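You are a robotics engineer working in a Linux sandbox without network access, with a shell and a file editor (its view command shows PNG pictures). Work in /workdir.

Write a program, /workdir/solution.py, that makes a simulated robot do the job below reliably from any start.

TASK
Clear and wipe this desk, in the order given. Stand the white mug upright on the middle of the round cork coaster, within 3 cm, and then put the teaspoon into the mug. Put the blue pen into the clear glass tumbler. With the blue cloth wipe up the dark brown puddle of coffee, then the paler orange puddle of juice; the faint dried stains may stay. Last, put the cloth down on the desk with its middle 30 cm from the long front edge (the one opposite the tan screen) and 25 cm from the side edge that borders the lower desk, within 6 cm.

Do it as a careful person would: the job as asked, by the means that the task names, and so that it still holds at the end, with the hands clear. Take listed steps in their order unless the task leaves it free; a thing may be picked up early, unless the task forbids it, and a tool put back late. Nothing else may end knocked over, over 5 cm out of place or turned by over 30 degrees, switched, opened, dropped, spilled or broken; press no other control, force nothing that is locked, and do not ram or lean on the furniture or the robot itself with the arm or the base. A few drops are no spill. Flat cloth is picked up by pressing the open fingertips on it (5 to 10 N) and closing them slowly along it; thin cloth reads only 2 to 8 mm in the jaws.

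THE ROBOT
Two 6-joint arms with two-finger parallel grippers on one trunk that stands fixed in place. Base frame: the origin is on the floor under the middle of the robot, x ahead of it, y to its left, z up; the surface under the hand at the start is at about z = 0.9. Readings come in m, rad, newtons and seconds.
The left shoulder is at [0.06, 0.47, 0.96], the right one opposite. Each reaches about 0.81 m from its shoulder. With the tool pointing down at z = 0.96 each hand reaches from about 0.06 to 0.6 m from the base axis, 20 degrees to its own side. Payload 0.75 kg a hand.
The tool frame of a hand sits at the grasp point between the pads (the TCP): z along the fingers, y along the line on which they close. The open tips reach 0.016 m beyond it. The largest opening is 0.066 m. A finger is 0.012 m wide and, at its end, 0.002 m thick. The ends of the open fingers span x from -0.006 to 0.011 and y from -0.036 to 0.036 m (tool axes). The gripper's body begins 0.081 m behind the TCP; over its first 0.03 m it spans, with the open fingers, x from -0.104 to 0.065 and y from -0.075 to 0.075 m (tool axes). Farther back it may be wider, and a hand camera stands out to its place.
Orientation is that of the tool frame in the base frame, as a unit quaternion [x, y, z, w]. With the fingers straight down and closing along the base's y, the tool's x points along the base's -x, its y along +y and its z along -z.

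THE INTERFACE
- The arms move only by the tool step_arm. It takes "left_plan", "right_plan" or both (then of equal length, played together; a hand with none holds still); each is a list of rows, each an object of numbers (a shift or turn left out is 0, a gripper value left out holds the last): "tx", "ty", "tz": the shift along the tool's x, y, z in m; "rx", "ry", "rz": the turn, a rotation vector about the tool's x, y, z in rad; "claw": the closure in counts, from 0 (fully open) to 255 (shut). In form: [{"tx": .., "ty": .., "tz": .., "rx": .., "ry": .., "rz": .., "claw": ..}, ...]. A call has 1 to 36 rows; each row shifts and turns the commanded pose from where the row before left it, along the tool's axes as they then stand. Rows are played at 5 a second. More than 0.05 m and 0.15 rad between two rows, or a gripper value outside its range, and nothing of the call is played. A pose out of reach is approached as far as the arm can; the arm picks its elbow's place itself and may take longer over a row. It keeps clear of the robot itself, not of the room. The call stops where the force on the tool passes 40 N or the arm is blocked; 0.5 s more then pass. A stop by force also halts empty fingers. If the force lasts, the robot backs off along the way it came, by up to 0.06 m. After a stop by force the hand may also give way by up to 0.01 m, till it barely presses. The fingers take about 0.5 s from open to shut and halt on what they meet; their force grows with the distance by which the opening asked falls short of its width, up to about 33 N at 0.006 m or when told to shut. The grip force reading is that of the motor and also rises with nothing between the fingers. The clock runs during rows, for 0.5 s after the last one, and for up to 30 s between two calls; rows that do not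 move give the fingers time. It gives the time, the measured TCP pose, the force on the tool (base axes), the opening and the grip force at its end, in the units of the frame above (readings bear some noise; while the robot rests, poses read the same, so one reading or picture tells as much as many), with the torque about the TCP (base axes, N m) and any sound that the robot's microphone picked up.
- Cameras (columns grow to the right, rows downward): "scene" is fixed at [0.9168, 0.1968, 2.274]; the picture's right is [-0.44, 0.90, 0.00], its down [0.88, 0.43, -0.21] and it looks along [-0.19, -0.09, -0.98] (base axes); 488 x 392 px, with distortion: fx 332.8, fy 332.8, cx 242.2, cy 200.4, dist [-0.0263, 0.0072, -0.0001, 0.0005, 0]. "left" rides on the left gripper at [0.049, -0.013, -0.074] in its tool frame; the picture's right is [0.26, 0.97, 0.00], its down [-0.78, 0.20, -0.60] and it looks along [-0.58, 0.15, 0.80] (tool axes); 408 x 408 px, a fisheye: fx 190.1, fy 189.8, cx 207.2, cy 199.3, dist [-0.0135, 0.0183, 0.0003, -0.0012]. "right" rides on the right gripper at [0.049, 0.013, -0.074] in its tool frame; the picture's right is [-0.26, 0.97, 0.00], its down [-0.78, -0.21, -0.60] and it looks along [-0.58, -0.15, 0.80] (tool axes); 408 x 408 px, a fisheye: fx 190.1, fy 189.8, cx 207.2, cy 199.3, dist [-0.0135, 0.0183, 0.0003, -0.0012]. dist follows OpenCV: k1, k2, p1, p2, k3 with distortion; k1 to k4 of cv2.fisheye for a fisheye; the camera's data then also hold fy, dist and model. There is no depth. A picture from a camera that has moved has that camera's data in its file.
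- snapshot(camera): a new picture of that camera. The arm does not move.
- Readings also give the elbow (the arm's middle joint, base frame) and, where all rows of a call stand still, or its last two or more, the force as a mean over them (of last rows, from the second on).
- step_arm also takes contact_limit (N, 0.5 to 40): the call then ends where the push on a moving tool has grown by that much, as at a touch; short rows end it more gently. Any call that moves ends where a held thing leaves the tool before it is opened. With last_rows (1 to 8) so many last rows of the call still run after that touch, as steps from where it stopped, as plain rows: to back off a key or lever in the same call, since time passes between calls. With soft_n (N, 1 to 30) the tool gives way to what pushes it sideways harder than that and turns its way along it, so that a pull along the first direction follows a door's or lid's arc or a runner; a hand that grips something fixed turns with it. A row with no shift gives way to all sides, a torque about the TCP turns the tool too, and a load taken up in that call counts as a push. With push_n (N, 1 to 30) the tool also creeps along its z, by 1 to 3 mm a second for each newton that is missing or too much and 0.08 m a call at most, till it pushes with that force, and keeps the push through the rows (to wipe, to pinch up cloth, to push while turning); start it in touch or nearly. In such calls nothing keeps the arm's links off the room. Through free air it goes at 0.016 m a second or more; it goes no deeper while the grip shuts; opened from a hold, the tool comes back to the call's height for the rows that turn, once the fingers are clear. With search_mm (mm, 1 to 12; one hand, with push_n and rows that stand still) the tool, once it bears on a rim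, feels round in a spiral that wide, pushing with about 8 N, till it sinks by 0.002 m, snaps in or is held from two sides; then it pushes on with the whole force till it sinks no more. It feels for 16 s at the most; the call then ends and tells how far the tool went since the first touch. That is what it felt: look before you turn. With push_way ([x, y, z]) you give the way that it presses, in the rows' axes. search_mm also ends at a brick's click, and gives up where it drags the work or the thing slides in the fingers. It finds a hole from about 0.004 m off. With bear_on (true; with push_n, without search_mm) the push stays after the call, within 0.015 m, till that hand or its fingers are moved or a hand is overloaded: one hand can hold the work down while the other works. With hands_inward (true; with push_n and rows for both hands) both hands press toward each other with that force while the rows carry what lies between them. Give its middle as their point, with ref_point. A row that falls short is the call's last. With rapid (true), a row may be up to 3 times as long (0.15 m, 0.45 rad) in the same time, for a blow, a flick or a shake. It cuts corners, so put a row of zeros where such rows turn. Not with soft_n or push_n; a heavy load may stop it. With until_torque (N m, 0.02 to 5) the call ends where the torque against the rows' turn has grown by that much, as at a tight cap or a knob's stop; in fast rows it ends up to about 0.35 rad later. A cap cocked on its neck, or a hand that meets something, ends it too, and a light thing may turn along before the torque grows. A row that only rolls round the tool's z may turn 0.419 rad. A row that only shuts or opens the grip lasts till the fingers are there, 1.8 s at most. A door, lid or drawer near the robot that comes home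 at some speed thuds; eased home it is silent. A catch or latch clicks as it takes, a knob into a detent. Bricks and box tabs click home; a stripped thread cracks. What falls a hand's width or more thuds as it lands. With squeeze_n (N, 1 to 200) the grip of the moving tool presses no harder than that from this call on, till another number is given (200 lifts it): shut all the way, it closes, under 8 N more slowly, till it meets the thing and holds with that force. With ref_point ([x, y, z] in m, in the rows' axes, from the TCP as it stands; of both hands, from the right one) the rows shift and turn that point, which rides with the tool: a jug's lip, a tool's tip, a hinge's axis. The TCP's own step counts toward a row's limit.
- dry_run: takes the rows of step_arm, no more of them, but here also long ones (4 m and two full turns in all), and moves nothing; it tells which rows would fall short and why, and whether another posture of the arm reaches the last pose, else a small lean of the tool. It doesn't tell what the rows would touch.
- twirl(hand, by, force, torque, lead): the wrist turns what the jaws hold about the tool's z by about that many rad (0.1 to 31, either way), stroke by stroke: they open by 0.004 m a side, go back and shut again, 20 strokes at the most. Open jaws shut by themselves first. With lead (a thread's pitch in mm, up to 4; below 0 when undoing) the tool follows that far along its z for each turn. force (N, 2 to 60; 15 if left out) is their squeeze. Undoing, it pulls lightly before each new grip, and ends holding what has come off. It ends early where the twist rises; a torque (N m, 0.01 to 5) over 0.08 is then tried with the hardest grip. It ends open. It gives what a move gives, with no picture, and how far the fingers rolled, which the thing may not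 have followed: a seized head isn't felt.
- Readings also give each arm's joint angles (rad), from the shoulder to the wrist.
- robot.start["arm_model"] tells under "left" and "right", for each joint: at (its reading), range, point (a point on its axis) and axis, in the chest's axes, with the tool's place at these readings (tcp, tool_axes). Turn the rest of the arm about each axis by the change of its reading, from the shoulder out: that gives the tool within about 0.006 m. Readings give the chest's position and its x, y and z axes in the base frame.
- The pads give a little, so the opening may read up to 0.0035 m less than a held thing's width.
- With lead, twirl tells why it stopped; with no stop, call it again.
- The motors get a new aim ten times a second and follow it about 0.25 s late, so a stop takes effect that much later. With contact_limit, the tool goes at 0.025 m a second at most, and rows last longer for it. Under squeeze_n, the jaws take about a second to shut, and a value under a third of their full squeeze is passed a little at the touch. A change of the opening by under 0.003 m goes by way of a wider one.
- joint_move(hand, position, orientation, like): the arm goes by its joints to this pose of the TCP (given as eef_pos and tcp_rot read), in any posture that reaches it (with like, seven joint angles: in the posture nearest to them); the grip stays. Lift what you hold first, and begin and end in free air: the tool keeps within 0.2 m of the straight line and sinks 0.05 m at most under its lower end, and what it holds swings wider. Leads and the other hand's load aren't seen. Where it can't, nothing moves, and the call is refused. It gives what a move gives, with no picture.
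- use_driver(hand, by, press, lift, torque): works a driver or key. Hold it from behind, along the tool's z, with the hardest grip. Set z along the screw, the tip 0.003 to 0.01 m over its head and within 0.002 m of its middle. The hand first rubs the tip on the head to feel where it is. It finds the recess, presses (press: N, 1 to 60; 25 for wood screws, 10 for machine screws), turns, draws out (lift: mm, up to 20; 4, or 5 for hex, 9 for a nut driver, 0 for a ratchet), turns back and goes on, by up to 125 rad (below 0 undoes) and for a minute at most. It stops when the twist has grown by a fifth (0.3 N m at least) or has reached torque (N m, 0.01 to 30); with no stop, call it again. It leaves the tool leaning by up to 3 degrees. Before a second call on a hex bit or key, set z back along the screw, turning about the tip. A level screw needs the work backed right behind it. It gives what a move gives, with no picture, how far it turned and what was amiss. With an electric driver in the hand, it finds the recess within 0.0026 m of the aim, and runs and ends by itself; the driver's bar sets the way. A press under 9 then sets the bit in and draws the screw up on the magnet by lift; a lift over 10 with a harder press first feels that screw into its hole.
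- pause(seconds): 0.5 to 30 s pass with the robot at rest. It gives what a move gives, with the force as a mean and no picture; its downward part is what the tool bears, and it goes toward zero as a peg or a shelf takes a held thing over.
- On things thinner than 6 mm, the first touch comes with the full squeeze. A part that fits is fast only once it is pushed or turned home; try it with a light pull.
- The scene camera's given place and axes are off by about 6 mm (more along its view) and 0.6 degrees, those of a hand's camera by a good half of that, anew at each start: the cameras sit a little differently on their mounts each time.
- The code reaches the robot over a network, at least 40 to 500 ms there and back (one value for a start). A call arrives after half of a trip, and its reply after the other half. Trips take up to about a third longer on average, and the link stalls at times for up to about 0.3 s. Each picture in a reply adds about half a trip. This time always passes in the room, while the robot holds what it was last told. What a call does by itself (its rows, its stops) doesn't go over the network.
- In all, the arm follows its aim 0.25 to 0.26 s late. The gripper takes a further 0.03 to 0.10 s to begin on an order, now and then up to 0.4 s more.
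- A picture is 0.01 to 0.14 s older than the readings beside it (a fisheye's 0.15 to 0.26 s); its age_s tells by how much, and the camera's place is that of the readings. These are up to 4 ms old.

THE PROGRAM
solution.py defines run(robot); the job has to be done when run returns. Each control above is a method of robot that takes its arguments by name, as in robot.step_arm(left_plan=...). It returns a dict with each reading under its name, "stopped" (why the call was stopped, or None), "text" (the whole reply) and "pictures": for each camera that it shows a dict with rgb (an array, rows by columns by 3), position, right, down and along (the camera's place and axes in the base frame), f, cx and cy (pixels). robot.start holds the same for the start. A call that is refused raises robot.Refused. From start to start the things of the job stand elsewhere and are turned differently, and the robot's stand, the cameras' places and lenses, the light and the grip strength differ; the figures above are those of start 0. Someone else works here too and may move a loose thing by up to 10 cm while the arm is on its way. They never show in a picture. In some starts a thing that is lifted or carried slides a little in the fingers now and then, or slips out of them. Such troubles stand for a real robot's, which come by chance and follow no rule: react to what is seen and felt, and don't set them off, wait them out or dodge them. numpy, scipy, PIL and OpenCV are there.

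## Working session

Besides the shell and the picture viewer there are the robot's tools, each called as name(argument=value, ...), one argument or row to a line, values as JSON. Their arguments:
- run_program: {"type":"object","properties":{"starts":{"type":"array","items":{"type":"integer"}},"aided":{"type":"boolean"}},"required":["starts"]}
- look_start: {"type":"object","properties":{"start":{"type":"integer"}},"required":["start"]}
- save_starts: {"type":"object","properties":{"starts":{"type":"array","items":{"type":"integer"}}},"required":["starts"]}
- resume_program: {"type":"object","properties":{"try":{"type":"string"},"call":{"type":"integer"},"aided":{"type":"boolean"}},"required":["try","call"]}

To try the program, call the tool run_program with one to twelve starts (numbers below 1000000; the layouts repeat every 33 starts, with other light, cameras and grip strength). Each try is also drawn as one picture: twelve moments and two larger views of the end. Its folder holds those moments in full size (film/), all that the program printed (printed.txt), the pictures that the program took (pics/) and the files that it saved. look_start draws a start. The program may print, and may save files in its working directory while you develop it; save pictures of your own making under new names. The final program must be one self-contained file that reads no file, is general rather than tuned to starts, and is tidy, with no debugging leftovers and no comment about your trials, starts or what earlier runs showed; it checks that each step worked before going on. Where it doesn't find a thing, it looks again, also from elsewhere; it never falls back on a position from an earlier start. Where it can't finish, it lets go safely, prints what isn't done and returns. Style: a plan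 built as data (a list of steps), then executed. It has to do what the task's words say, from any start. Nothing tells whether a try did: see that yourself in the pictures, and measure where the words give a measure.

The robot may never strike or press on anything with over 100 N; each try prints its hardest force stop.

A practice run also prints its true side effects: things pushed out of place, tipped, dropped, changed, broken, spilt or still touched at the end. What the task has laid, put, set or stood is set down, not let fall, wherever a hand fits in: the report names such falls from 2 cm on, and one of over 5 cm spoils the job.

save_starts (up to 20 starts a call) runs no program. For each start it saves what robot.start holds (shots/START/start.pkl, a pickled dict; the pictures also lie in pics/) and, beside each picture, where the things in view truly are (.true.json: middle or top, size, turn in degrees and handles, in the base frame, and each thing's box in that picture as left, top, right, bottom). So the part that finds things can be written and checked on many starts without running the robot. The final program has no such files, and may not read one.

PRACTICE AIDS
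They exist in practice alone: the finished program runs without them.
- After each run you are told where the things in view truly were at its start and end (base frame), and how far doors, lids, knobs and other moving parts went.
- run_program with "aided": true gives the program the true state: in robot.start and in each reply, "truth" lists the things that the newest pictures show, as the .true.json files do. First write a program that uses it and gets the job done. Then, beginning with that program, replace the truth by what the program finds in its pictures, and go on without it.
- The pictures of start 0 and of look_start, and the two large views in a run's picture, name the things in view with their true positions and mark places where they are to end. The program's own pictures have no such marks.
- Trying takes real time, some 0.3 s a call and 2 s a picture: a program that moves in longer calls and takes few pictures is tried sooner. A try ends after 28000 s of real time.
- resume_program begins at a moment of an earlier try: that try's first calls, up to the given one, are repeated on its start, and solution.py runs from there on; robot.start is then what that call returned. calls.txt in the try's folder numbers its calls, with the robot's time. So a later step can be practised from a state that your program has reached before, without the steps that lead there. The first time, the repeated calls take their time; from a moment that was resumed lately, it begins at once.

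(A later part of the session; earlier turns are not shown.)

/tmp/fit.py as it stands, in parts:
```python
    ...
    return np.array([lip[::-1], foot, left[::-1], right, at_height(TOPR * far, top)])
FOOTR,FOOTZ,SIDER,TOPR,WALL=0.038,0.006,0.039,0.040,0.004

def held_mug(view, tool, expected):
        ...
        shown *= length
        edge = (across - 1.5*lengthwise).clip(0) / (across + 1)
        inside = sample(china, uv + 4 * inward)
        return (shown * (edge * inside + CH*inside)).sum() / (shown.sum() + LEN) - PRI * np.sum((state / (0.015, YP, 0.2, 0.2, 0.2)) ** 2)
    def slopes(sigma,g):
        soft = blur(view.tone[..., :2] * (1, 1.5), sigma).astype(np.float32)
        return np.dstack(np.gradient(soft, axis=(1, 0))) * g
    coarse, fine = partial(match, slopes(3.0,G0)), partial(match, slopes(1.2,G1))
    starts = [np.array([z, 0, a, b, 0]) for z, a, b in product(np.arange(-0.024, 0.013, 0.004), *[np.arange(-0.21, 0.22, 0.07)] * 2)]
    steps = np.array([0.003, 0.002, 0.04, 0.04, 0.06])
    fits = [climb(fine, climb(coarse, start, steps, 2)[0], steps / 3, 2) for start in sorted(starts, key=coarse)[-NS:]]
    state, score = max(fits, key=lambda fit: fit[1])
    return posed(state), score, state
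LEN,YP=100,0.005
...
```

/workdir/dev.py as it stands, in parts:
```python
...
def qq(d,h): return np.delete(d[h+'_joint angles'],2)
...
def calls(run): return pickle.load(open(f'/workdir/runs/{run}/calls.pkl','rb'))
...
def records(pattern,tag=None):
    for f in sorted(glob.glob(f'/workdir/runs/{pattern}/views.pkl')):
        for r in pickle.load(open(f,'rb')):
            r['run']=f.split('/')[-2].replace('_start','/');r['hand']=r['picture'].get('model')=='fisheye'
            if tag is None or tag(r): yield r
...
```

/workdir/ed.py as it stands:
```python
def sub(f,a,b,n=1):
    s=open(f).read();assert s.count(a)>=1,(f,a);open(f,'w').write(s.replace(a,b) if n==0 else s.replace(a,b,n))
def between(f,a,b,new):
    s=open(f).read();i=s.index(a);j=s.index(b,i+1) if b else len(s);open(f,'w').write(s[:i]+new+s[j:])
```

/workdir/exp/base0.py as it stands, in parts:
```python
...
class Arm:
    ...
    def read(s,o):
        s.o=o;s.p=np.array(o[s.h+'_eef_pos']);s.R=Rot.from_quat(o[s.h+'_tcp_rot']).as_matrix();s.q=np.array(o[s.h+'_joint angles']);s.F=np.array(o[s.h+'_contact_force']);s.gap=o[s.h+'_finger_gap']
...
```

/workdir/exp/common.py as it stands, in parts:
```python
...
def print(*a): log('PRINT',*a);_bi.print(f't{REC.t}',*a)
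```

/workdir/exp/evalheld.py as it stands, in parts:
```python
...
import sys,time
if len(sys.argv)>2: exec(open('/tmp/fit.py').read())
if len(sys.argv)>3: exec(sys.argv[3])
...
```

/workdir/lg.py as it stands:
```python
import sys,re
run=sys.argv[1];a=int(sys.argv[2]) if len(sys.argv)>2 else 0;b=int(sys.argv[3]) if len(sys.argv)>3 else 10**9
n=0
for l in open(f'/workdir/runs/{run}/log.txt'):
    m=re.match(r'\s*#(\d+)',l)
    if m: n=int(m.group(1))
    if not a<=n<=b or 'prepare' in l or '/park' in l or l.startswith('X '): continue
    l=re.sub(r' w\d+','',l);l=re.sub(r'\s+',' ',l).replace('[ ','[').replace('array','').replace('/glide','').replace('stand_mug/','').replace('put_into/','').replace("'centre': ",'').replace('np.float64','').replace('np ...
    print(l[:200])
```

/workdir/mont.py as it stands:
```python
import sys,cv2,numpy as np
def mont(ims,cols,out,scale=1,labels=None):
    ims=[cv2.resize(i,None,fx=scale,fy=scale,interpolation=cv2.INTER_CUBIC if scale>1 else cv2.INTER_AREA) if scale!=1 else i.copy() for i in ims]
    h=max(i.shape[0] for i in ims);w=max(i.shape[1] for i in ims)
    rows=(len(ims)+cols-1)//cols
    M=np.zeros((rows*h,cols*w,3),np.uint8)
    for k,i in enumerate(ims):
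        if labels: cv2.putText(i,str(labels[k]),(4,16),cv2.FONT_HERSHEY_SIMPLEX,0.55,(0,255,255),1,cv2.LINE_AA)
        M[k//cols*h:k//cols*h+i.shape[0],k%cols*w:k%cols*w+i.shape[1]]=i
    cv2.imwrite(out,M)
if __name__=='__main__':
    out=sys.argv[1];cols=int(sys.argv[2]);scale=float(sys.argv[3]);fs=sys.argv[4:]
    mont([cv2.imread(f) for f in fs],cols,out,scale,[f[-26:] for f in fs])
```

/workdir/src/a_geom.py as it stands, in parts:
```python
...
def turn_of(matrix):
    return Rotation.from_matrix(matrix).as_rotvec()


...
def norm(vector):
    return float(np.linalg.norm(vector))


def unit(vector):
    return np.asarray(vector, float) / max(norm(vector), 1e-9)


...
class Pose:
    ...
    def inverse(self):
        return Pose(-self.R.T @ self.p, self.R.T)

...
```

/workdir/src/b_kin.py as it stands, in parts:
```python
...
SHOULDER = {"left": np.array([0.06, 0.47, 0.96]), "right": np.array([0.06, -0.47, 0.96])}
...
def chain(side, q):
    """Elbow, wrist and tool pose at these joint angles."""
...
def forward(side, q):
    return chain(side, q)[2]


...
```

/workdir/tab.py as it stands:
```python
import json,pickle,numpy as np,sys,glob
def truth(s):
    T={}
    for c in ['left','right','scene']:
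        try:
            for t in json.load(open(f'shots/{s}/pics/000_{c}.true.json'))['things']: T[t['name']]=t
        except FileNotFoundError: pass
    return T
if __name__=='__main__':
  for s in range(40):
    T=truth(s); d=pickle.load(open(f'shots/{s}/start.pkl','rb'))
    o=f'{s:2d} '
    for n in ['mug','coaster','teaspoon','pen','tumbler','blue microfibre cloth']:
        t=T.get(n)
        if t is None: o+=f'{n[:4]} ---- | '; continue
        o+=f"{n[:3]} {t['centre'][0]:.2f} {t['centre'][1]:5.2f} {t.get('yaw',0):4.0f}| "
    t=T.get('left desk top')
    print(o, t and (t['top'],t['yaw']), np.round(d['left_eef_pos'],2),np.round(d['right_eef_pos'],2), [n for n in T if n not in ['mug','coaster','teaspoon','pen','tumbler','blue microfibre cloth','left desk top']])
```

View /tmp/hm.png

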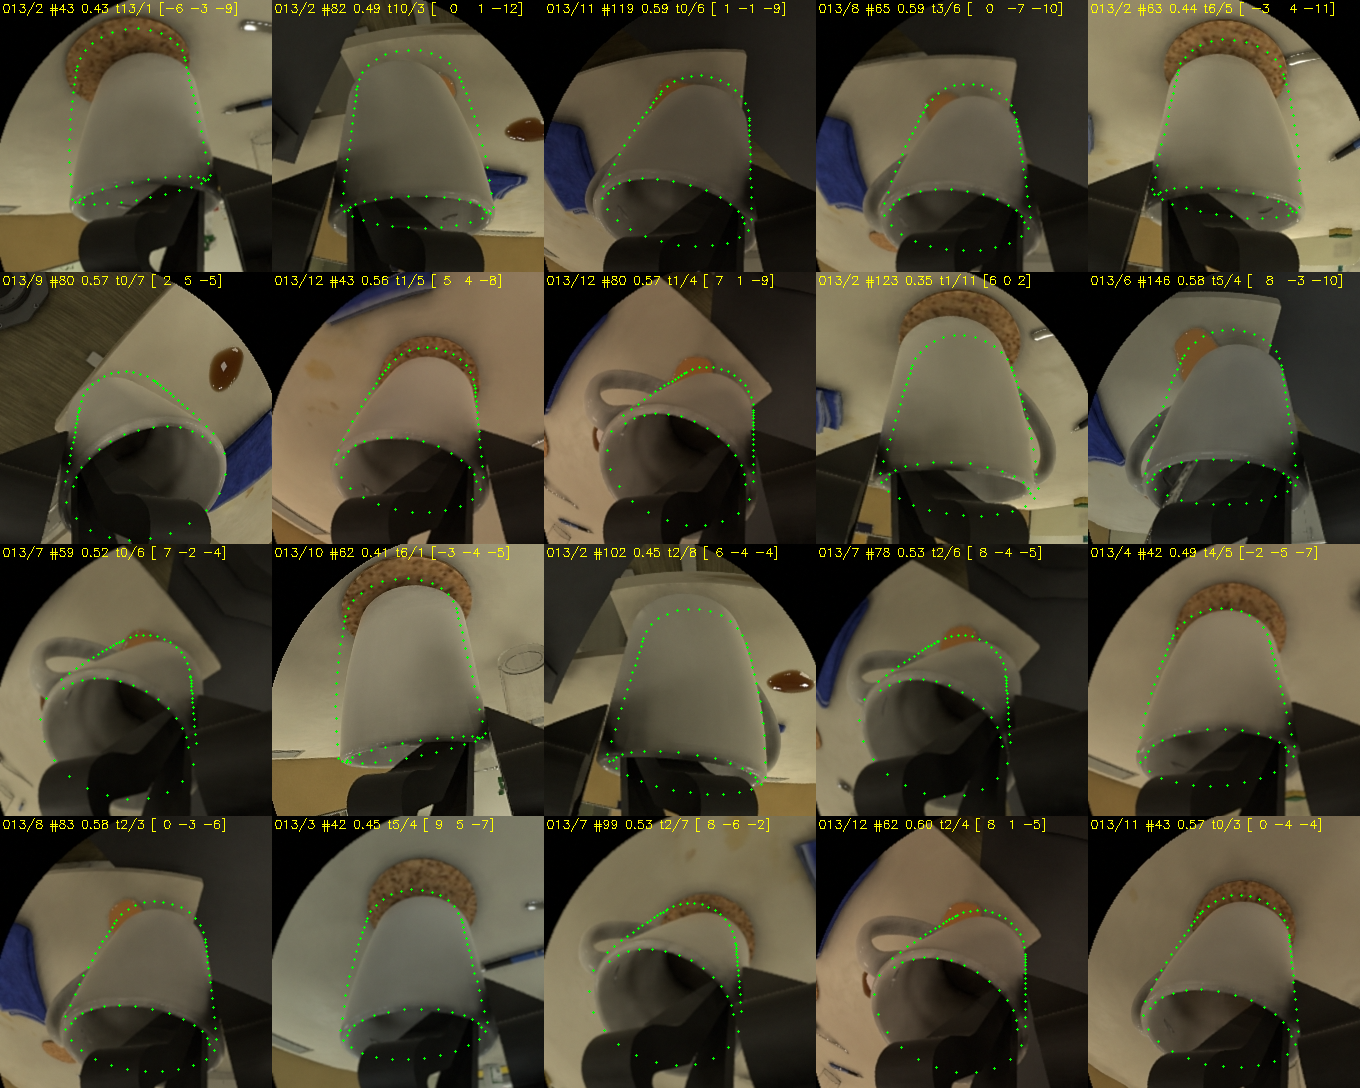

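```bash
cd /workdir && python - <<'EOF'
exec(open('ed.py').read())
f='/tmp/fit.py'
sub(f,'=0.038,0.006,0.039,0.040,0.004','=0.039,0.006,0.039,0.039,0.0035')
between(f,'    starts = [','    steps =','''    starts = np.random.default_rng(0).normal((-0.003, 0, 0, 0, 0), (0.01, 0.002, 0.1, 0.1, ZR), (NST, 5))
''')
sub(f,'LEN,YP=','ZR,NST=0.2,1500\nLEN,YP=')
EOF
python exp/evalheld.py '01[4-6]*' 1 'pass' | tail -4 & python exp/evalheld.py '013*' 1 'pass' ; wait
```

```text
37 dt 0.6582825183868408 
mean [ 1.5 -0.7 -3.9 -3.2  3.7 -0.5 -5.6  0.7  0.5] 
std  [4.8 3.7 6.  3.4 4.2 3.8 3.7 3.7 0.1] 
max  [10.9 10.7 17.7 12.8 12.5  8.4 12.6 12.6  0.7] 
score [0.33, 0.42, 0.48, 0.56, 0.66]
mean [-3.5 -2.2  0.2 -4.1  0.2  1.1 -0.3  0.8  0.5] 
std  [4.6 4.3 7.1 3.3 2.8 3.8 2.2 1.7 0.1] 
max  [17.9 13.4 17.  11.   7.5 10.4  5.2  4.5  0.7] 
score [0.27, 0.38, 0.51, 0.56, 0.66]
```

```bash
cd /workdir && cat > /tmp/t.py <<'EOF'
exec(open('/workdir/dev.py').read())
np.set_printoptions(precision=4,suppress=True)
seen=set()
for r in records('01[3-6]*',lambda r:r['load']=='mug' and r['hand']):
    if r['run'] in seen: continue
    seen.add(r['run']);h=r['grip'][0];tool=forward(h,r['arms'][h][0]);M=tool.inverse()@Pose(*r['pose'])
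    if len(seen)%3==0: print(r['run'],h,M.p,M.R[:,2],r['picture']['f'],r['picture']['dist'])
EOF
python /tmp/t.py; python exp/evalheld.py '013*' 1 'YP=0.03;PRI=0.002'
```

```text
013/12 right [ 0.0473  0.0128 -0.0728] [-0.576  -0.1501  0.8035] 190.1 [-0.0135  0.0183  0.0003 -0.0012]
013/4 right [ 0.0455  0.014  -0.0694] [-0.5793 -0.1517  0.8008] 190.1 [-0.0135  0.0183  0.0003 -0.0012]
013/7 right [ 0.0421  0.0157 -0.0719] [-0.5772 -0.15    0.8027] 190.1 [-0.0135  0.0183  0.0003 -0.0012]
015/35 right [ 0.0486  0.015  -0.0717] [-0.5777 -0.1524  0.8019] 190.1 [-0.0135  0.0183  0.0003 -0.0012]
015/38 right [ 0.0455  0.0166 -0.0711] [-0.5791 -0.1546  0.8005] 190.1 [-0.0135  0.0183  0.0003 -0.0012]
015/41 right [ 0.046   0.0119 -0.0666] [-0.5794 -0.1497  0.8012] 190.1 [-0.0135  0.0183  0.0003 -0.0012]
015/46 right [ 0.0538  0.0112 -0.0749] [-0.5766 -0.1553  0.8022] 190.1 [-0.0135  0.0183  0.0003 -0.0012]
016/44 right [ 0.0489  0.0087 -0.0677] [-0.5792 -0.1541  0.8005] 190.1 [-0.0135  0.0183  0.0003 -0.0012]
016/49 right [ 0.048   0.0124 -0.0687] [-0.5802 -0.1482  0.8009] 190.1 [-0.0135  0.0183  0.0003 -0.0012]
016/52 right [ 0.0491  0.0149 -0.0744] [-0.5781 -0.1527  0.8015] 190.1 [-0.0135  0.0183  0.0003 -0.0012]
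016/58 right [ 0.05   0.012 -0.072] [-0.5795 -0.1504  0.801 ] 190.1 [-0.0135  0.0183  0.0003 -0.0012]
37 dt 0.42942070960998535 
mean [ 1.5 -0.7 -3.9 -3.2  4.5 -0.5 -6.4  1.5  0.5] 
std  [4.8 3.7 6.  3.4 4.9 3.8 3.8 3.6 0.1] 
max  [10.9 10.7 17.7 12.8 17.6  8.4 15.1 12.7  0.7] 
score [0.35, 0.44, 0.5, 0.56, 0.67]
```

```bash
cd /workdir && python lg.py 016_start34 80 135 | cut -c1-200
```

```text
 #81 t158.4 reach_for/travel left p [0.482 0.01 0.981] err [0 2 -2] F [-11.3 13.1 -1.3] gap 0.0002 
 GLANCE hand ['spoon'] {'spoon': (([-2, 1]), (0.73), -2.66)} true [-1 -5] 
 #83 t161.1 lower left p [0.493 -0.009 0.93 ] err [-1 -2 -2] F [-16. 16.8 -0.4] gap 0.0002 
 #84 t162.8 lower/touch left p [0.49 -0.006 0.916] err [-4 0 -4] F [1. -0.9 5.5] gap 0.0002 
 #85 t163.6 lower/touch left p [0.491 -0.007 0.915] err [-3 0 -2] F [4.3 -4.7 5.6] gap 0.0002 
 #86 t164.4 lower/touch left p [0.492 -0.008 0.915] err [-3 -1 2] F [2.7 -2.5 9.8] gap 0.0002 
 #87 t165.3 lower/touch left p [0.492 -0.008 0.916] err [-2 -1 5] F [6.2 -7.3 14.8] gap 0.0002 
 #88 t168.5 slide left p [0.426 0.034 0.916] err [3 1 5] F [17.2 -15.2 1. ] gap 0.0002 
 #89 t170.3 let_go left grip (0.0, 4) p [0.426 0.034 0.916] gap 0.0002 
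 #90 t172.1 let_go/withdraw left p [0.425 0.034 0.952] err [-1 -1 -4] F [-0.8 1.4 -11.2] gap 0.0002 
 #91 t174.1 let_go/withdraw left p [0.411 0.047 1.005] err [-1 -1 -1] F [0.7 -0.5 -9.5] gap 0.0002 
MAP mug [0 5](0.61) coaster [1 5](1.18) spoon [-3 1](0.90) pen [-2 4](0.88) tumbler [-1 3](0.77) cloth [-2 -2](1.00) coffee @[0.191 0.11 ] juice @[0.059 0.061] 
PLAN spoon insert left cost 1.58 tilt 0 [0.8 0.77 0.85 0. 1.51 -1.62] -> [1.27 0.83 1.04 -1.71 1.15 -1.24] cpu 0.5 
 #94 t184.0 reach_for/travel left p [0.443 0.074 0.986] err [-2 0 0] F [-21.8 23.4 -8.9] gap 0.0397 
 GLANCE hand ['spoon'] {'spoon': (([2, -4]), (0.85), -2.43)} true [3 -1] 
 #96 t186.7 lower left p [0.44 0.074 0.925] err [-4 0 -3] F [21. -22.9 4.8] gap 0.0397 
 #97 t188.4 lower/touch left p [0.442 0.073 0.917] err [-2 -1 1] F [18.9 -20.6 4.1] gap 0.0397 
 #98 t189.2 lower/touch left p [0.442 0.073 0.914] err [-2 -1 1] F [18.3 -19.2 4.7] gap 0.0397 
 #99 t190.0 lower/touch left p [0.442 0.073 0.914] err [-2 -1 4] F [8.2 -8.9 1.4] gap 0.0397 
 #100 t190.9 lower/touch left p [0.442 0.073 0.914] err [-2 -2 7] F [20.6 -21.8 8.6] gap 0.04 
 #102 t194.3 take left grip (0.0, 4) p [0.442 0.072 0.914] gap 0.007 
 #103 t197.0 take left p [0.447 0.077 0.984] err [3 2 -2] F [-25.6 25.6 -10.9] gap 0.007 
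 held spoon off [5 1 4] {[0.42, 0.05, 0.977], 'yaw': -136.0, 'tilt': 20, 'foot_top_z': [0.964, 0.989]} 
 !! call 104 step_arm stopped in row 5 (left hand): the held thing left the tool; the commanded pose is now the measured one 
PRINT On the way to the mug: the left arm stopped: stopped in row 5 (left hand): the held thing left the tool; the commanded pose is now the measured one 
 #105 t200.7 insert/let_go left grip (0.03, 4) p [0.447 0.078 1.018] gap 0.0298 
 #107 t202.5 insert/let_go/withdraw left p [0.448 0.077 1.038] err [0 -1 0] F [-19.1 21.9 -11.4] gap 0.0298 
MAP mug [0 5](0.62) coaster [1 5](1.21) spoon -- pen [-2 5](0.88) tumbler [-1 3](0.77) cloth [-2 -2](1.00) coffee @[0.191 0.11 ] juice @[0.059 0.061] 
 CHANGE 0 
MAP mug [0 5](0.62) coaster [1 5](1.21) spoon [-4 2](0.72) pen [-2 5](0.88) tumbler [-1 3](0.77) cloth [-2 -2](1.00) coffee @[0.191 0.11 ] juice @[0.059 0.061] 
PLAN spoon nudge left cost 8.21 tilt 23 [0.79 0.94 0.59 0.11 1.24 -1.17] -> [0.82 0.55 1.3 0.11 0.92 -1.18] cpu 12.5 
 #110 t225.1 reach_for/travel left p [0.5 0.002 0.988] err [2 -2 1] F [5.2 -4.9 6.8] gap 0.0 
 GLANCE hand ['spoon'] {'spoon': (([9, 2]), (0.8), -2.88)} true [4 -2] 
 #112 t228.1 lower left p [0.501 -0.002 0.915] err [-3 4 -16] F [-18.4 19.1 2.3] gap 0.0 
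 !! call 113 step_arm stopped in row 4 (left hand): the force on the tool passed its limit at 40 N (the readings are from after the stop); the commanded pose is now the measured one 
PRINT While trying to put the teaspoon into the mug: the left arm stopped: stopped in row 4 (left hand): the force on the tool passed its limit at 40 N (the readings are from after the stop); the comm
 #114 t231.3 come_to_rest/recover/let_go left grip (0.0, 4) p [0.503 -0.005 0.923] gap 0.0 
 !! call 116 step_arm stopped in row 3 (left hand): the force on the tool passed its limit at 40 N (the readings are from after the stop); the commanded pose is now the measured one 
PRINT While letting go: the left arm stopped: stopped in row 3 (left hand): the force on the tool passed its limit at 40 N (the readings are from after the stop); the commanded pose is now the measure
 #117 t235.2 come_to_rest/recover/let_go left grip (0.0, 4) p [0.501 -0.003 0.927] gap 0.0 
 #119 t237.8 come_to_rest/recover/let_go/withdraw left p [0.491 0.014 0.971] err [-1 1 -3] F [25.9 -27.8 5.6] gap 0.0 
 #120 t239.9 come_to_rest/recover/let_go/withdraw left p [0.485 0.023 1.026] err [-1 -1 -3] F [-22.1 22. -11.1] gap 0.0 
MAP mug [0 5](0.62) coaster [1 5](1.21) spoon [-3 2](0.74) pen [-2 4](0.88) tumbler [-1 3](0.77) cloth [-2 -2](1.00) coffee @[0.191 0.11 ] juice @[0.059 0.061] 
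PLAN spoon nudge left cost 8.16 tilt 23 [0.79 0.93 0.6 0.11 1.23 -1.17] -> [0.82 0.55 1.3 0.11 0.91 -1.17] cpu 13.5 
 #123 t262.9 reach_for/travel left p [0.5 0.006 0.977] err [2 0 -10] F [-22.1 22.7 -7.3] gap 0.0 
 GLANCE hand ['spoon'] {'spoon': (([4, 1]), (0.75), -2.87)} true [3 -2] 
 #125 t265.6 lower left p [0.501 -0.001 0.915] err [-4 3 -16] F [1.4 -1. 9.3] gap 0.0 
 !! call 126 step_arm stopped in row 5 (left hand): the force on the tool passed its limit at 40 N (the readings are from after the stop); the commanded pose is now the measured one 
PRINT While trying to put the teaspoon into the mug: the left arm stopped: stopped in row 5 (left hand): the force on the tool passed its limit at 40 N (the readings are from after the stop); the comm
 #127 t269.0 come_to_rest/recover/let_go left grip (0.0, 4) p [0.503 -0.004 0.917] gap 0.0 
 #129 t271.9 come_to_rest/recover/let_go/withdraw left p [0.498 0.008 0.967] err [0 3 -17] F [9. -10. 5.4] gap 0.0 
MAP mug [0 5](0.62) coaster [1 5](1.21) spoon [-2 2](0.75) pen [-2 4](0.87) tumbler [-1 3](0.77) cloth [-2 -2](1.00) coffee @[0.191 0.11 ] juice @[0.059 0.061] 
PLAN spoon nudge left cost 7.92 tilt 40 [0.78 0.65 1.23 0.33 0.63 -1.63] -> [0.81 0.38 1.68 0.42 0.44 -1.71] cpu 12.3 
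 #132 t293.8 reach_for/travel left p [0.478 0.007 0.99 ] err [2 -4 8] F [-8.6 8.8 1.8] gap 0.0 
 GLANCE hand ['spoon'] {'spoon': (([9, 2]), (0.75), -2.87)} true [2 -2] 
 #134 t296.8 lower left p [0.482 -0.003 0.923] err [-3 3 -8] F [-14.5 13.9 0.1] gap 0.0 
 #135 t298.4 lower/touch left p [0.487 -0.007 0.922] err [2 -1 3] F [0.6 0.4 5.5] gap 0.0 
```

```bash
cd /workdir && python lg.py 016_start55 50 200 | grep -v "lower/touch" | cut -c1-170 | awk 'NR<=95'
```

```text
MAP mug [-3 4](0.38) coaster [0 -1](1.00) spoon [-2 1](0.80) pen [1 -6](0.45) tumbler [-4 4](0.72) cloth [-4 4](1.00) coffee @[0.189 0.11 ] juice @[0.06 0.061] 
PLAN mug insert right cost 0.41 tilt 33 [0.68 0.61 1.01 0.01 0.94 -0.02] -> [0.65 0.56 1.1 0.04 0.91 -0.15] cpu 0.1 
 #52 t113.9 reach_for/travel right p [0.538 -0.082 1.052] err [2 2 -1] F [-19.8 -17.5 -7.4] gap 0.0404 
 GLANCE hand ['mug'] {'mug': (([-1, -2]), (0.24), 1.05)} true [3 -4] 
 #54 t116.7 stand_mug right p [0.549 -0.073 0.989] err [1 0 1] F [-1.3 -0.5 3.9] gap 0.0404 
 #55 t119.1 take right grip (0.0, 4) p [0.549 -0.073 0.986] gap 0.008 
 #56 t120.8 take right p [0.547 -0.074 1.002] err [-2 -1 -4] F [-1.2 -1.3 -13.5] gap 0.0078 
 held mug off [4 2 3] {[0.587, -0.114, 0.97], 'yaw': -29.0, 'tilt': 1, 'foot_top_z': [0.921, 1.019]} 
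 #57 t122.0 bring_to/approach/carry right p [0.546 -0.075 0.997] err [-1 -1 -4] F [25.7 21.8 2.5] gap 0.0078 
 held mug off [5 1 3] {[0.587, -0.115, 0.965], 'yaw': -29.0, 'tilt': 1, 'foot_top_z': [0.916, 1.014]} 
 GLANCE hand ['coaster'] {'coaster': (([-4, 4]), (0.56), 0.0)} true [-1 3] 
 #59 t123.6 bring_to/approach/carry right p [0.55 -0.093 0.998] err [0 0 -3] F [24.4 21.5 1.2] gap 0.0078 
 held mug off [5 1 3] {[0.591, -0.134, 0.966], 'yaw': -29.0, 'tilt': 1, 'foot_top_z': [0.917, 1.015]} 
 GLANCE hand ['coaster'] {'coaster': (([-6, 5]), (0.67), 0.0)} true [-1 3] 
 #61 t125.0 lower right p [0.55 -0.094 0.999] err [1 -1 -1] F [19.4 16.3 -2. ] gap 0.0078 
 held mug off [4 1 2] {[0.591, -0.135, 0.967], 'yaw': -29.0, 'tilt': 2, 'foot_top_z': [0.917, 1.016]} 
 held mug off [4 2 3] {[0.592, -0.134, 0.958], 'yaw': -29.0, 'tilt': 2, 'foot_top_z': [0.909, 1.007]} 
 held mug off [5 2 3] {[0.592, -0.134, 0.955], 'yaw': -29.0, 'tilt': 2, 'foot_top_z': [0.905, 1.004]} 
 held mug off [4 1 3] {[0.592, -0.134, 0.955], 'yaw': -29.0, 'tilt': 2, 'foot_top_z': [0.905, 1.005]} 
 #66 t132.0 let_go right grip (0.04, 4) p [0.551 -0.094 0.987] gap 0.0401 
 #67 t134.2 let_go/withdraw right p [0.539 -0.104 1.048] err [1 1 -4] F [-1.9 -2.2 -10.3] gap 0.0401 
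 #68 t136.3 let_go/withdraw right p [0.528 -0.116 1.103] err [1 -2 -1] F [2. 1.1 -7.2] gap 0.0401 
MAP mug [-2 3](0.47) coaster [-3 7](0.87) spoon [-2 1](0.80) pen [1 -6](0.46) tumbler [-4 4](0.71) cloth [-4 4](1.00) coffee @[0.189 0.11 ] juice @[0.06 0.061] 
PLAN spoon insert left cost 1.13 tilt 12 [0.88 0.61 1.16 -0.03 1.16 0.14] -> [0.96 0.95 0.81 -1.91 0.41 -1.19] cpu 0.4 
 #71 t145.6 reach_for/travel left p [0.415 0.052 0.983] err [1 2 -4] F [-16.1 18.3 -6.2] gap 0.04 
 GLANCE hand ['spoon'] {'spoon': (([2, 3]), (0.84), -0.76)} true [2 -1] 
 #73 t148.6 lower left p [0.419 0.046 0.927] err [0 0 -2] F [3.9 -3. 6.3] gap 0.04 
 #77 t154.4 take left grip (0.0, 4) p [0.416 0.044 0.918] gap 0.0078 
 !! call 78 step_arm stopped in row 9 (left hand): the held thing left the tool; the commanded pose is now the measured one 
PRINT While trying to put the teaspoon into the mug: the left arm stopped: stopped in row 9 (left hand): the held thing left the tool; the commanded pose is now the measu
 #79 t159.0 come_to_rest/recover/let_go left grip ((0.04), 4) p [0.413 0.047 0.975] gap 0.0405 
 #81 t162.3 come_to_rest/recover/let_go/withdraw left p [0.41 0.051 1.042] err [1 0 -3] F [-17.1 20.9 -11.5] gap 0.0405 
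 #82 t164.4 come_to_rest/recover/let_go/withdraw left p [0.406 0.056 1.103] err [1 0 2] F [-17.6 20.3 -14.7] gap 0.0405 
MAP mug [-2 3](0.46) coaster [-3 7](0.87) spoon [-2 1](0.80) pen [1 -6](0.45) tumbler [-4 4](0.72) cloth [-4 4](1.00) coffee @[0.189 0.11 ] juice @[0.06 0.061] 
PLAN spoon insert left cost 1.14 tilt 12 [0.9 0.6 1.17 -0.06 1.17 0.27] -> [0.96 0.95 0.81 -1.91 0.41 -1.19] cpu 0.4 
 #85 t173.8 reach_for/travel left p [0.407 0.047 0.991] err [0 0 4] F [-16.5 18.8 -6.5] gap 0.0405 
 GLANCE hand ['spoon'] {'spoon': (([2, 2]), (0.87), -0.63)} true [2 -1] 
 #87 t177.1 lower left p [0.409 0.043 0.928] err [-3 0 -2] F [0.8 -0.4 5.9] gap 0.0405 
 #91 t183.1 take left grip (0.0, 4) p [0.41 0.04 0.918] gap 0.0083 
 #92 t185.6 take left p [0.406 0.045 0.981] err [-2 -2 -6] F [-1.5 1.1 -10.2] gap 0.0083 
 held spoon off [2 -2 1] {[0.444, 0.016, 0.97], 'yaw': -35.0, 'tilt': 5, 'foot_top_z': [0.962, 0.979]} 
 #94 t194.7 insert/bring_to/approach/carry/travel left p [0.488 -0.067 1.135] err [0 0 1] F [10.1 -14.6 -2.7] gap 0.0083 
 held spoon off [-1 1 -5] {[0.504, -0.077, 1.088], 'yaw': -35.0, 'tilt': 100, 'foot_top_z': [1.018, 1.158]} 
 GLANCE hand ['mug'] {} true [2 -3] 
 GLANCE scene ['mug'] {'mug': (([1, 0]), (0.52), -0.52)} true [2 -3] 
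 #97 t198.1 insert/bring_to/approach/carry/travel left p [0.538 -0.101 1.129] err [-1 -1 -3] F [-15.4 20.1 0.4] gap 0.0083 
 held spoon off [-1 2 -5] {[0.554, -0.11, 1.082], 'yaw': -34.0, 'tilt': 100, 'foot_top_z': [1.012, 1.152]} 
 GLANCE hand ['mug'] {} true [2 -3] 
 GLANCE scene ['mug'] {'mug': (([2, 0]), (0.41), -0.52)} true [2 -3] 
 #100 t202.4 insert/lower left p [0.553 -0.108 1.038] err [1 0 0] F [-0.8 0. 4.5] gap 0.0083 
 held spoon off [-1 2 -7] {[0.569, -0.117, 0.989], 'yaw': -31.0, 'tilt': 100, 'foot_top_z': [0.919, 1.06]} 
 held spoon off [-2 3 -5] {[0.572, -0.116, 0.982], 'yaw': -33.0, 'tilt': 99, 'foot_top_z': [0.912, 1.052]} 
 held spoon off [-3 2 -5] {[0.572, -0.117, 0.982], 'yaw': -33.0, 'tilt': 99, 'foot_top_z': [0.912, 1.052]} 
 #104 t208.3 insert/let_go left grip (0.03, 4) p [0.557 -0.109 1.03 ] gap 0.0304 
 #105 t210.3 insert/let_go/withdraw left p [0.518 -0.081 1.051] err [2 1 0] F [17. -21.9 -4.8] gap 0.0304 
 #106 t212.2 insert/let_go/withdraw left p [0.491 -0.065 1.082] err [-1 0 0] F [17. -18.9 -3.3] gap 0.0304 
MAP mug [-4 2](0.35) coaster [-3 7](0.90) spoon -- pen [1 -6](0.47) tumbler [-4 4](0.71) cloth [-4 4](1.00) coffee @[0.189 0.11 ] juice @[0.06 0.061] 
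 CHANGE 1723 
PLAN pen insert left cost 0.88 tilt 25 [0.58 0.5 1.41 0.34 0.92 2.29] -> [0.62 0.67 1.03 -0. 0.3 0. ] cpu 0.4 
 #109 t225.7 reach_for/travel left p [0.48 0.138 0.984] err [-1 0 1] F [-16.8 11.5 -3.4] gap 0.0402 
 GLANCE hand ['pen'] {'pen': (([5, 0]), (0.91), -1.27)} true [-1 6] 
 #111 t228.8 lower left p [0.486 0.125 0.928] err [1 -1 1] F [4.8 -1.5 7.2] gap 0.0402 
 #115 t234.6 take left grip (0.0, 4) p [0.482 0.122 0.917] gap 0.0115 
 #116 t237.1 take left p [0.482 0.139 0.98 ] err [1 1 -3] F [-1.1 -0.2 -10.1] gap 0.0115 
 held pen off [-4 5 -2] {[0.494, 0.092, 0.967], 'yaw': -73.0, 'tilt': 45, 'foot_top_z': [0.958, 0.975]} 
 #117 t244.6 insert/bring_to/approach/carry/travel left p [0.594 0.086 1.165] err [-1 -1 -1] F [-17. 10.6 -7.1] gap 0.0116 
 held pen off [-1 1 4] {[0.601, 0.081, 1.114], 'yaw': 51.0, 'tilt': 90, 'foot_top_z': [1.043, 1.186]} 
 GLANCE hand ['tumbler'] {'tumbler': (([7, -8]), 0.53, 0.0)} true [4 -4] 
 #119 t247.5 insert/bring_to/approach/carry/travel left p [0.638 0.054 1.141] err [-1 -1 1] F [-10.2 6.1 -0.1] gap 0.0116 
 held pen off [-2 0 4] {[0.644, 0.048, 1.091], 'yaw': 40.0, 'tilt': 90, 'foot_top_z': [1.02, 1.162]} 
 GLANCE hand ['tumbler'] {'tumbler': (([10, -7]), 0.54, 0.0)} true [4 -4] 
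 GLANCE scene ['tumbler'] {'tumbler': (([0, 0]), 0.71, 0.0)} true [4 -4] 
 !! call 122 step_arm stopped in row 4 (left hand): the force on the tool passed its limit at 40 N (the readings are from after the stop); the commanded pose is now the m
PRINT While trying to put the pen into the tumbler: the left arm stopped: stopped in row 4 (left hand): the force on the tool passed its limit at 40 N (the readings are f
 #124 t252.1 come_to_rest/recover/withdraw left p [0.638 0.053 1.146] err [1 -1 -4] F [-30.1 17.8 -13.3] gap 0.0115 
 held pen off [-2 0 5] {[0.644, 0.048, 1.096], 'yaw': 103.0, 'tilt': 89, 'foot_top_z': [1.025, 1.167]} 
 !! call 125 step_arm stopped in row 4 (left hand): the force on the tool passed its limit at 40 N (the readings are from after the stop); the commanded pose is now the m
PRINT While letting go: the left arm stopped: stopped in row 4 (left hand): the force on the tool passed its limit at 40 N (the readings are from after the stop); the com
 !! call 127 step_arm stopped in row 3 (left hand): the force on the tool passed its limit at 40 N (the readings are from after the stop); the commanded pose is now the m
PRINT While letting go: the left arm stopped: stopped in row 3 (left hand): the force on the tool passed its limit at 40 N (the readings are from after the stop); the com
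 !! call 129 step_arm stopped in row 4 (left hand): the force on the tool passed its limit at 40 N (the readings are from after the stop); the commanded pose is now the m
PRINT While letting go: the left arm stopped: stopped in row 4 (left hand): the force on the tool passed its limit at 40 N (the readings are from after the stop); the com
 !! call 131 step_arm stopped in row 4 (left hand): the force on the tool passed its limit at 40 N (the readings are from after the stop); the commanded pose is now the m
PRINT While letting go: the left arm stopped: stopped in row 4 (left hand): the force on the tool passed its limit at 40 N (the readings are from after the stop); the com
 #133 t268.2 come_to_rest/recover/set_down/carry/travel left p [0.483 0.138 0.982] err [2 0 0] F [21. -13.4 0.5] gap 0.0112 
 held pen off [-4 6 -3] {[0.495, 0.092, 0.969], 'yaw': -73.0, 'tilt': 56, 'foot_top_z': [0.96, 0.977]} 
 #134 t270.6 come_to_rest/recover/set_down/lower left p [0.485 0.127 0.931] err [1 1 4] F [4.6 -1.5 6.9] gap 0.0112 
 held pen off [-4 6 -4] {[0.498, 0.081, 0.917], 'yaw': -73.0, 'tilt': 56, 'foot_top_z': [0.909, 0.925]} 
 held pen off [-5 6 -3] {[0.498, 0.081, 0.904], 'yaw': -72.0, 'tilt': 56, 'foot_top_z': [0.896, 0.912]} 
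 held pen off [-4 6 -3] {[0.499, 0.08, 0.904], 'yaw': -72.0, 'tilt': 56, 'foot_top_z': [0.896, 0.913]} 
 #138 t276.9 come_to_rest/recover/set_down/let_go left grip ((0.04), 4) p [0.489 0.128 0.918] gap 0.0392 
 #139 t279.1 come_to_rest/recover/set_down/let_go/withdraw left p [0.484 0.14 0.981] err [-1 0 -4] F [-2. 0.7 -9.8] gap 0.0398 
 #140 t281.2 come_to_rest/recover/set_down/let_go/withdraw left p [0.479 0.153 1.038] err [0 1 0] F [-0.4 -1.3 -9.9] gap 0.0398 
MAP mug [-2 3](0.36) coaster [-3 6](0.75) spoon -- pen [2 -10](0.50) tumbler [-4 4](0.71) cloth [-4 4](1.00) coffee @[0.189 0.11 ] juice @[0.06 0.061] 
PLAN pen insert left cost 0.88 tilt 25 [0.59 0.5 1.4 0.34 0.91 2.31] -> [0.62 0.67 1.03 -0. 0.3 0. ] cpu 0.5 
```

```bash
cd /workdir && cat > exp/fric.py <<'EOF'
exec(open('/workdir/dev.py').read())
import sys
np.set_printoptions(precision=2,suppress=True,linewidth=200)
def jac(side,q):
    P=forward(side,q);J=[]
    for i in range(6):
        d=np.zeros(6);d[i]=1e-5;Q=forward(side,q+d);J.append(np.r_[(Q.p-P.p),turn_of(Q.R@P.R.T)]/1e-5)
    return np.array(J).T
def data(run):
    C=calls(run);last={h:qq(C[0][2],h) for h in SHOULDER};o=[]
    for i,(n,k,r) in enumerate(C):
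        if n!='step_arm': continue
        h='left' if 'left_plan' in k else 'right';q=qq(r,h)
        W=np.r_[r[h+'_contact_force'],r[h+'_moment']]
        o.append((i,h,q,q-last[h],jac(h,q).T@W,W,r['stopped'],forward(h,q).p[2]));last[h]=q
    return o
if __name__=='__main__':
  for f in sorted(glob.glob('/workdir/runs/'+sys.argv[1])):
    run=f.split('/')[-1];o=data(run)
    for h in SHOULDER:
        T=np.array([d[4] for d in o if d[1]==h and d[7]>0.96]);F=[norm(d[5][:3]) for d in o if d[1]==h]
        print(run,h[0],'lo',np.percentile(T,7,0),'hi',np.percentile(T,93,0),'Fmax %.0f'%max(F))
EOF
python exp/fric.py '016*'
```

```text
016_start34 l lo [-1.16 -3.   -4.36 -0.45 -2.72 -0.08] hi [0.61 4.7  7.58 0.46 6.63 0.06] Fmax 38
016_start34 r lo [-0.84 -5.71 -4.75 -0.55 -2.35 -0.07] hi [1.56 3.91 6.27 0.47 4.45 0.07] Fmax 29
016_start44 l lo [-3.26 -0.45 -4.29 -0.07 -2.71 -0.04] hi [0.42 5.34 7.58 0.58 6.88 0.07] Fmax 37
016_start44 r lo [-1.3  -3.42 -4.   -0.22 -2.64 -0.06] hi [0.47 4.01 6.85 0.49 4.25 0.06] Fmax 23
016_start45 l lo [-1.71 -4.37 -4.92 -0.83 -2.5  -0.1 ] hi [2.   3.12 6.14 0.64 5.03 0.08] Fmax 31
016_start45 r lo [-0.74 -4.03 -4.59 -0.94 -2.52 -0.08] hi [1.1  4.07 6.41 0.68 4.63 0.09] Fmax 32
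016_start48 l lo [-2.11 -5.56 -4.51 -1.29 -2.87 -0.07] hi [2.72 4.22 5.36 0.79 4.64 0.09] Fmax 31
016_start48 r lo [-0.27 -4.07 -4.65 -0.31 -2.37 -0.09] hi [0.92 4.15 6.13 0.41 4.39 0.09] Fmax 27
016_start49 l lo [-2.82 -4.03 -4.49 -1.06 -2.48 -0.08] hi [3.72 4.76 5.9  1.61 4.96 0.08] Fmax 29
016_start49 r lo [-1.21 -3.32 -4.12 -0.96 -2.55 -0.15] hi [1.59 5.14 6.92 0.95 4.38 0.19] Fmax 34
016_start50 l lo [-2.56 -0.46 -3.52 -0.35 -2.21 -0.06] hi [0.98 5.11 6.72 0.63 5.9  0.1 ] Fmax 33
016_start50 r lo [-1.49 -3.45 -3.97 -0.17 -2.31 -0.05] hi [0.73 4.36 7.   0.42 4.51 0.11] Fmax 25
016_start51 l lo [-2.58 -4.17 -3.95 -0.69 -2.6  -0.06] hi [1.24 4.34 6.21 0.76 4.94 0.08] Fmax 32
016_start51 r lo [-1.36 -3.57 -4.24 -0.67 -2.55 -0.11] hi [0.67 3.99 6.67 0.67 4.55 0.15] Fmax 29
016_start52 l lo [-2.13 -1.65 -3.69 -0.44 -1.84 -0.08] hi [0.29 4.23 5.1  0.77 4.88 0.1 ] Fmax 30
016_start52 r lo [-1.7  -3.   -4.34 -0.23 -2.52 -0.05] hi [1.07 4.74 6.15 0.53 4.87 0.11] Fmax 27
016_start53 l lo [-2.41 -0.93 -4.22 -0.46 -2.71 -0.1 ] hi [2.07 3.05 4.39 0.67 4.14 0.09] Fmax 23
016_start53 r lo [-1.55 -6.73 -4.05 -0.56 -4.2  -0.25] hi [1.61 2.33 5.04 0.48 4.3  0.1 ] Fmax 32
016_start55 l lo [-1.06 -3.28 -4.13 -0.58 -2.7  -0.06] hi [1.64 5.11 6.9  0.43 5.45 0.07] Fmax 38
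016_start55 r lo [-0.72 -3.6  -5.55 -0.25 -3.56 -0.06] hi [0.76 5.48 7.34 0.36 4.8  0.08] Fmax 34
016_start58 l lo [-1.51 -2.27 -5.11 -0.75 -2.98 -0.06] hi [2.22 4.79 5.73 0.73 5.73 0.1 ] Fmax 36
016_start58 r lo [-1.   -2.56 -4.15 -0.3  -2.78 -0.04] hi [1.44 5.43 6.88 0.46 4.99 0.09] Fmax 33
016_start73 l lo [-1.35 -4.26 -4.94 -0.6  -2.85 -0.09] hi [1.43 3.01 5.21 0.29 4.82 0.07] Fmax 33
016_start73 r lo [-0.82 -2.74 -4.64 -0.74 -3.94 -0.09] hi [0.83 4.36 5.96 0.7  4.44 0.1 ] Fmax 33
```

```bash
cd /workdir && cat > /tmp/t.py <<'EOF'
__name__='x';exec(open('/workdir/exp/fric.py').read())
for run,a,b in(('016_start55',117,134),('016_start34',108,130)):
    C=calls(run)
    for d in data(run):
        if a<=d[0]<=b: print(d[0],'q',d[2],'dq',d[3],'tau',d[4],'F %.0f'%norm(d[5][:3]),'STOP' if d[6] else '',len(C[d[0]][1].get('left_plan',[])))
print(calls('016_start55')[122][2]['text'][:900])
EOF
python /tmp/t.py
```

```text
117 q [0.58 0.43 1.   0.09 0.61 0.03] dq [ 0.06  0.02 -0.33 -0.31 -0.5  -2.34] tau [ 0.58  1.11  4.81 -0.03  3.54 -0.02] F 21  34
119 q [0.59 0.71 0.6  0.09 0.73 0.03] dq [ 0.    0.28 -0.4  -0.01  0.12  0.01] tau [ 0.56 -1.57  0.65  0.08  1.55 -0.01] F 12  8
122 q [0.59 0.69 0.67 0.09 0.68 0.03] dq [ 0.   -0.02  0.07 -0.   -0.04  0.  ] tau [ 0.05  3.74  6.01 -0.17  4.19 -0.04] F 29 STOP 12
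124 q [0.59 0.76 0.49 0.09 0.81 0.03] dq [ 0.    0.06 -0.19  0.    0.13 -0.  ] tau [ 1.67  2.8   5.68  0.17  5.31 -0.03] F 37  2
125 q [0.59 0.73 0.52 0.11 0.81 0.09] dq [ 0.   -0.02  0.03  0.01  0.    0.06] tau [ 0.48 -1.99 -1.11  0.1  -0.1  -0.02] F 3 STOP 34
127 q [0.58 0.71 0.55 0.11 0.81 0.13] dq [-0.   -0.02  0.03  0.01 -0.01  0.04] tau [ 0.26 -1.53 -0.43  0.18  0.43  0.1 ] F 4 STOP 33
129 q [0.58 0.69 0.57 0.12 0.83 0.22] dq [-0.   -0.03  0.02  0.01  0.02  0.1 ] tau [-0.13  4.05  7.03 -0.11  5.74  0.08] F 38 STOP 33
131 q [0.58 0.66 0.6  0.13 0.84 0.3 ] dq [-0.   -0.03  0.03  0.01  0.01  0.08] tau [-0.31 -1.27 -0.83 -0.06 -0.14 -0.02] F 3 STOP 32
133 q [0.52 0.4  1.34 0.41 1.11 2.36] dq [-0.06 -0.26  0.73  0.28  0.26  2.06] tau [-1.33  0.04 -6.16  0.39 -5.08 -0.03] F 25  30
134 q [0.54 0.47 1.41 0.43 0.97 2.32] dq [ 0.02  0.07  0.07  0.03 -0.14 -0.04] tau [-0.75 -3.48 -3.31  0.3  -0.89 -0.03] F 8  8
108 q [ 0.4  -0.55  1.49 -0.02  2.01  0.05] dq [-0.44 -1.34  1.1   0.12  0.16  1.63] tau [-0.17 -0.25 -4.09 -0.2  -2.51 -0.05] F 16  19
110 q [ 0.8   0.92  0.38  0.08  1.42 -1.1 ] dq [ 0.39  1.47 -1.11  0.1  -0.59 -1.16] tau [-0.29 -3.69 -2.78 -0.02 -1.38  0.01] F 10  17
112 q [ 0.8   0.95  0.55  0.09  1.28 -1.11] dq [ 0.    0.03  0.16  0.01 -0.14 -0.01] tau [ 0.33 -0.24  3.71 -0.11  4.95 -0.02] F 27  9
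113 q [ 0.8   0.95  0.55  0.08  1.26 -1.11] dq [ 0.   -0.01 -0.   -0.   -0.02  0.  ] tau [0.71 4.96 7.57 0.11 6.49 0.02] F 35 STOP 5
114 q [ 0.8   0.95  0.55  0.08  1.26 -1.11] dq [ 0.  0. -0. -0.  0.  0.] tau [-0.28  1.27  2.41 -0.1   2.26 -0.  ] F 12  6
116 q [ 0.8   0.92  0.58  0.08  1.25 -1.11] dq [ 0.   -0.03  0.03  0.   -0.01  0.  ] tau [-0.36 -4.66 -4.47  0.04 -2.62  0.01] F 15 STOP 6
117 q [ 0.8   0.92  0.58  0.08  1.25 -1.11] dq [ 0.  0.  0.  0. -0.  0.] tau [-0.64 -2.92 -3.09 -0.1  -1.94 -0.01] F 12  6
119 q [ 0.79  0.81  0.64  0.08  1.31 -1.12] dq [-0.01 -0.11  0.06 -0.    0.06 -0.  ] tau [-0.01 -3.39 -8.16  0.18 -7.87  0.05] F 38  6
120 q [ 0.79  0.82  0.43  0.07  1.5  -1.11] dq [-0.    0.01 -0.21 -0.    0.2   0.01] tau [ 0.65  4.34  6.47  0.11  6.23 -0.04] F 33  7
121 q [ 0.41 -0.56  1.49 -0.02  2.    0.05] dq [-0.38 -1.38  1.05 -0.09  0.5   1.16] tau [ 0.4  -0.3  -4.18  0.38 -2.63 -0.06] F 16  16
123 q [ 0.79  0.92  0.42  0.08  1.41 -1.1 ] dq [ 0.38  1.48 -1.07  0.1  -0.59 -1.16] tau [ 0.28  4.14  6.43 -0.14  6.51  0.04] F 33  17
125 q [ 0.8   0.95  0.56  0.09  1.28 -1.12] dq [ 0.01  0.03  0.14  0.   -0.14 -0.02] tau [-0.26 -5.6  -3.22  0.04 -0.48  0.06] F 9  8
126 q [ 0.8   0.94  0.57  0.09  1.24 -1.12] dq [ 0.   -0.01  0.01  0.   -0.03  0.  ] tau [0.18 0.81 0.83 0.06 0.5  0.03] F 3 STOP 5
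127 q [ 0.8   0.94  0.57  0.09  1.24 -1.12] dq [0. 0. 0. 0. 0. 0.] tau [0.23 0.21 0.37 0.1  0.29 0.02] F 2  6
129 q [ 0.79  0.97  0.34  0.09  1.48 -1.1 ] dq [-0.01  0.03 -0.23 -0.    0.24  0.02] tau [ 0.18 -2.91 -3.01  0.08 -2.5   0.01] F 14  7
130 q [ 0.39 -0.55  1.49 -0.02  2.    0.04] dq [-0.4  -1.52  1.15 -0.1   0.52  1.14] tau [-0.27 -0.18 -3.71 -0.33 -2.47 -0.09] F 14  17
t: 249.9
left_eef_pos: [0.6435, 0.0683, 1.1225]
left_tcp_rot: [0.219, 0.825, -0.198, 0.481]
left_contact_force: [-21.7, 14.7, -11.7]
left_moment: [-0.11, -0.28, 0.06]
left_finger_gap: 0.0115
left_grip_force: 22.6
left_joint angles: [0.586, 0.693, 0.0, 0.672, 0.087, 0.684, 0.033]
left_elbow: [0.2566, 0.3371, 1.1511]
right_eef_pos: [0.2395, -0.4432, 1.2249]
right_tcp_rot: [-0.097, 0.989, -0.026, 0.109]
right_contact_force: [0.0, 0.4, 0.6]
right_moment: [-0.01, -0.03, 0.04]
right_finger_gap: 0.0401
right_grip_force: 0.1
right_joint angles: [0.236, -0.548, 0.0, 1.504, -0.087, 1.976, -0.003]
right_elbow: [-0.0436, -0.4959, 1.2478]
left joints allow a turn about the tool's z of: [2.967, -2.967]
chest position: [-0.0, 0.0, 0.9601]
chest axes: [[1.0, 0.0, 0.0], [0.0, 1.0, 0.0], [0.0, 0.0, 1.0]]
stops so far: 1, the hardest at 40 N
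stopped in row 4 (left hand): the force on the tool passed its li
```

```bash
cd /workdir && cat > /tmp/t.py <<'EOF'
__name__='x';exec(open('/workdir/exp/fric.py').read())
import matplotlib;matplotlib.use('Agg');import matplotlib.pyplot as plt
R=[]
for f in sorted(glob.glob('/workdir/runs/01[3-6]*')):
    run=f.split('/')[-1]
    try: o=data(run)
    except Exception as e: continue
    for i,h,q,dq,tau,W,stop,z in o:
        e,w,t=chain(h,q);u=unit(t.p-SHOULDER[h]);lever=norm(np.cross(e-SHOULDER[h],u))
        R.append((lever,q[2],W[:3]@u,norm(W[:3]),bool(stop and 'force' in stop),h=='left',z,q[4],*tau,q[1],norm(t.p-SHOULDER[h])))
R=np.array(R,float);np.save('/tmp/R.npy',R);s=R[:,4]>0
fig,a=plt.subplots(2,2,figsize=(15,11));a=a.ravel()
for k,c in((0,0),(1,1)):
    a[k].scatter(R[:,c],R[:,2],c=R[:,5],s=6,cmap='coolwarm');a[k].scatter(R[s,c],0*R[s,2]-42,c='k',marker='x');a[k].grid();a[k].set_xlabel(['lever','q3'][k])
a[2].scatter(R[:,9],R[:,10],c=R[:,1],s=6);a[2].set_xlabel('tau2');a[2].set_ylabel('tau3')
a[3].scatter(R[:,0],R[:,1],c=R[:,3],s=9,cmap='jet');a[3].scatter(R[s,0],R[s,1],c='k',marker='x');a[3].set_xlabel('lever');a[3].set_ylabel('q3')
plt.tight_layout();plt.savefig('/tmp/hm.png',dpi=80)
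EOF
python /tmp/t.py
```

```text
Traceback (most recent call last):
  File "/tmp/t.py", line 2, in <module>
    import matplotlib;matplotlib.use('Agg');import matplotlib.pyplot as plt
    ^^^^^^^^^^^^^^^^^
ModuleNotFoundError: No module named 'matplotlib'
```

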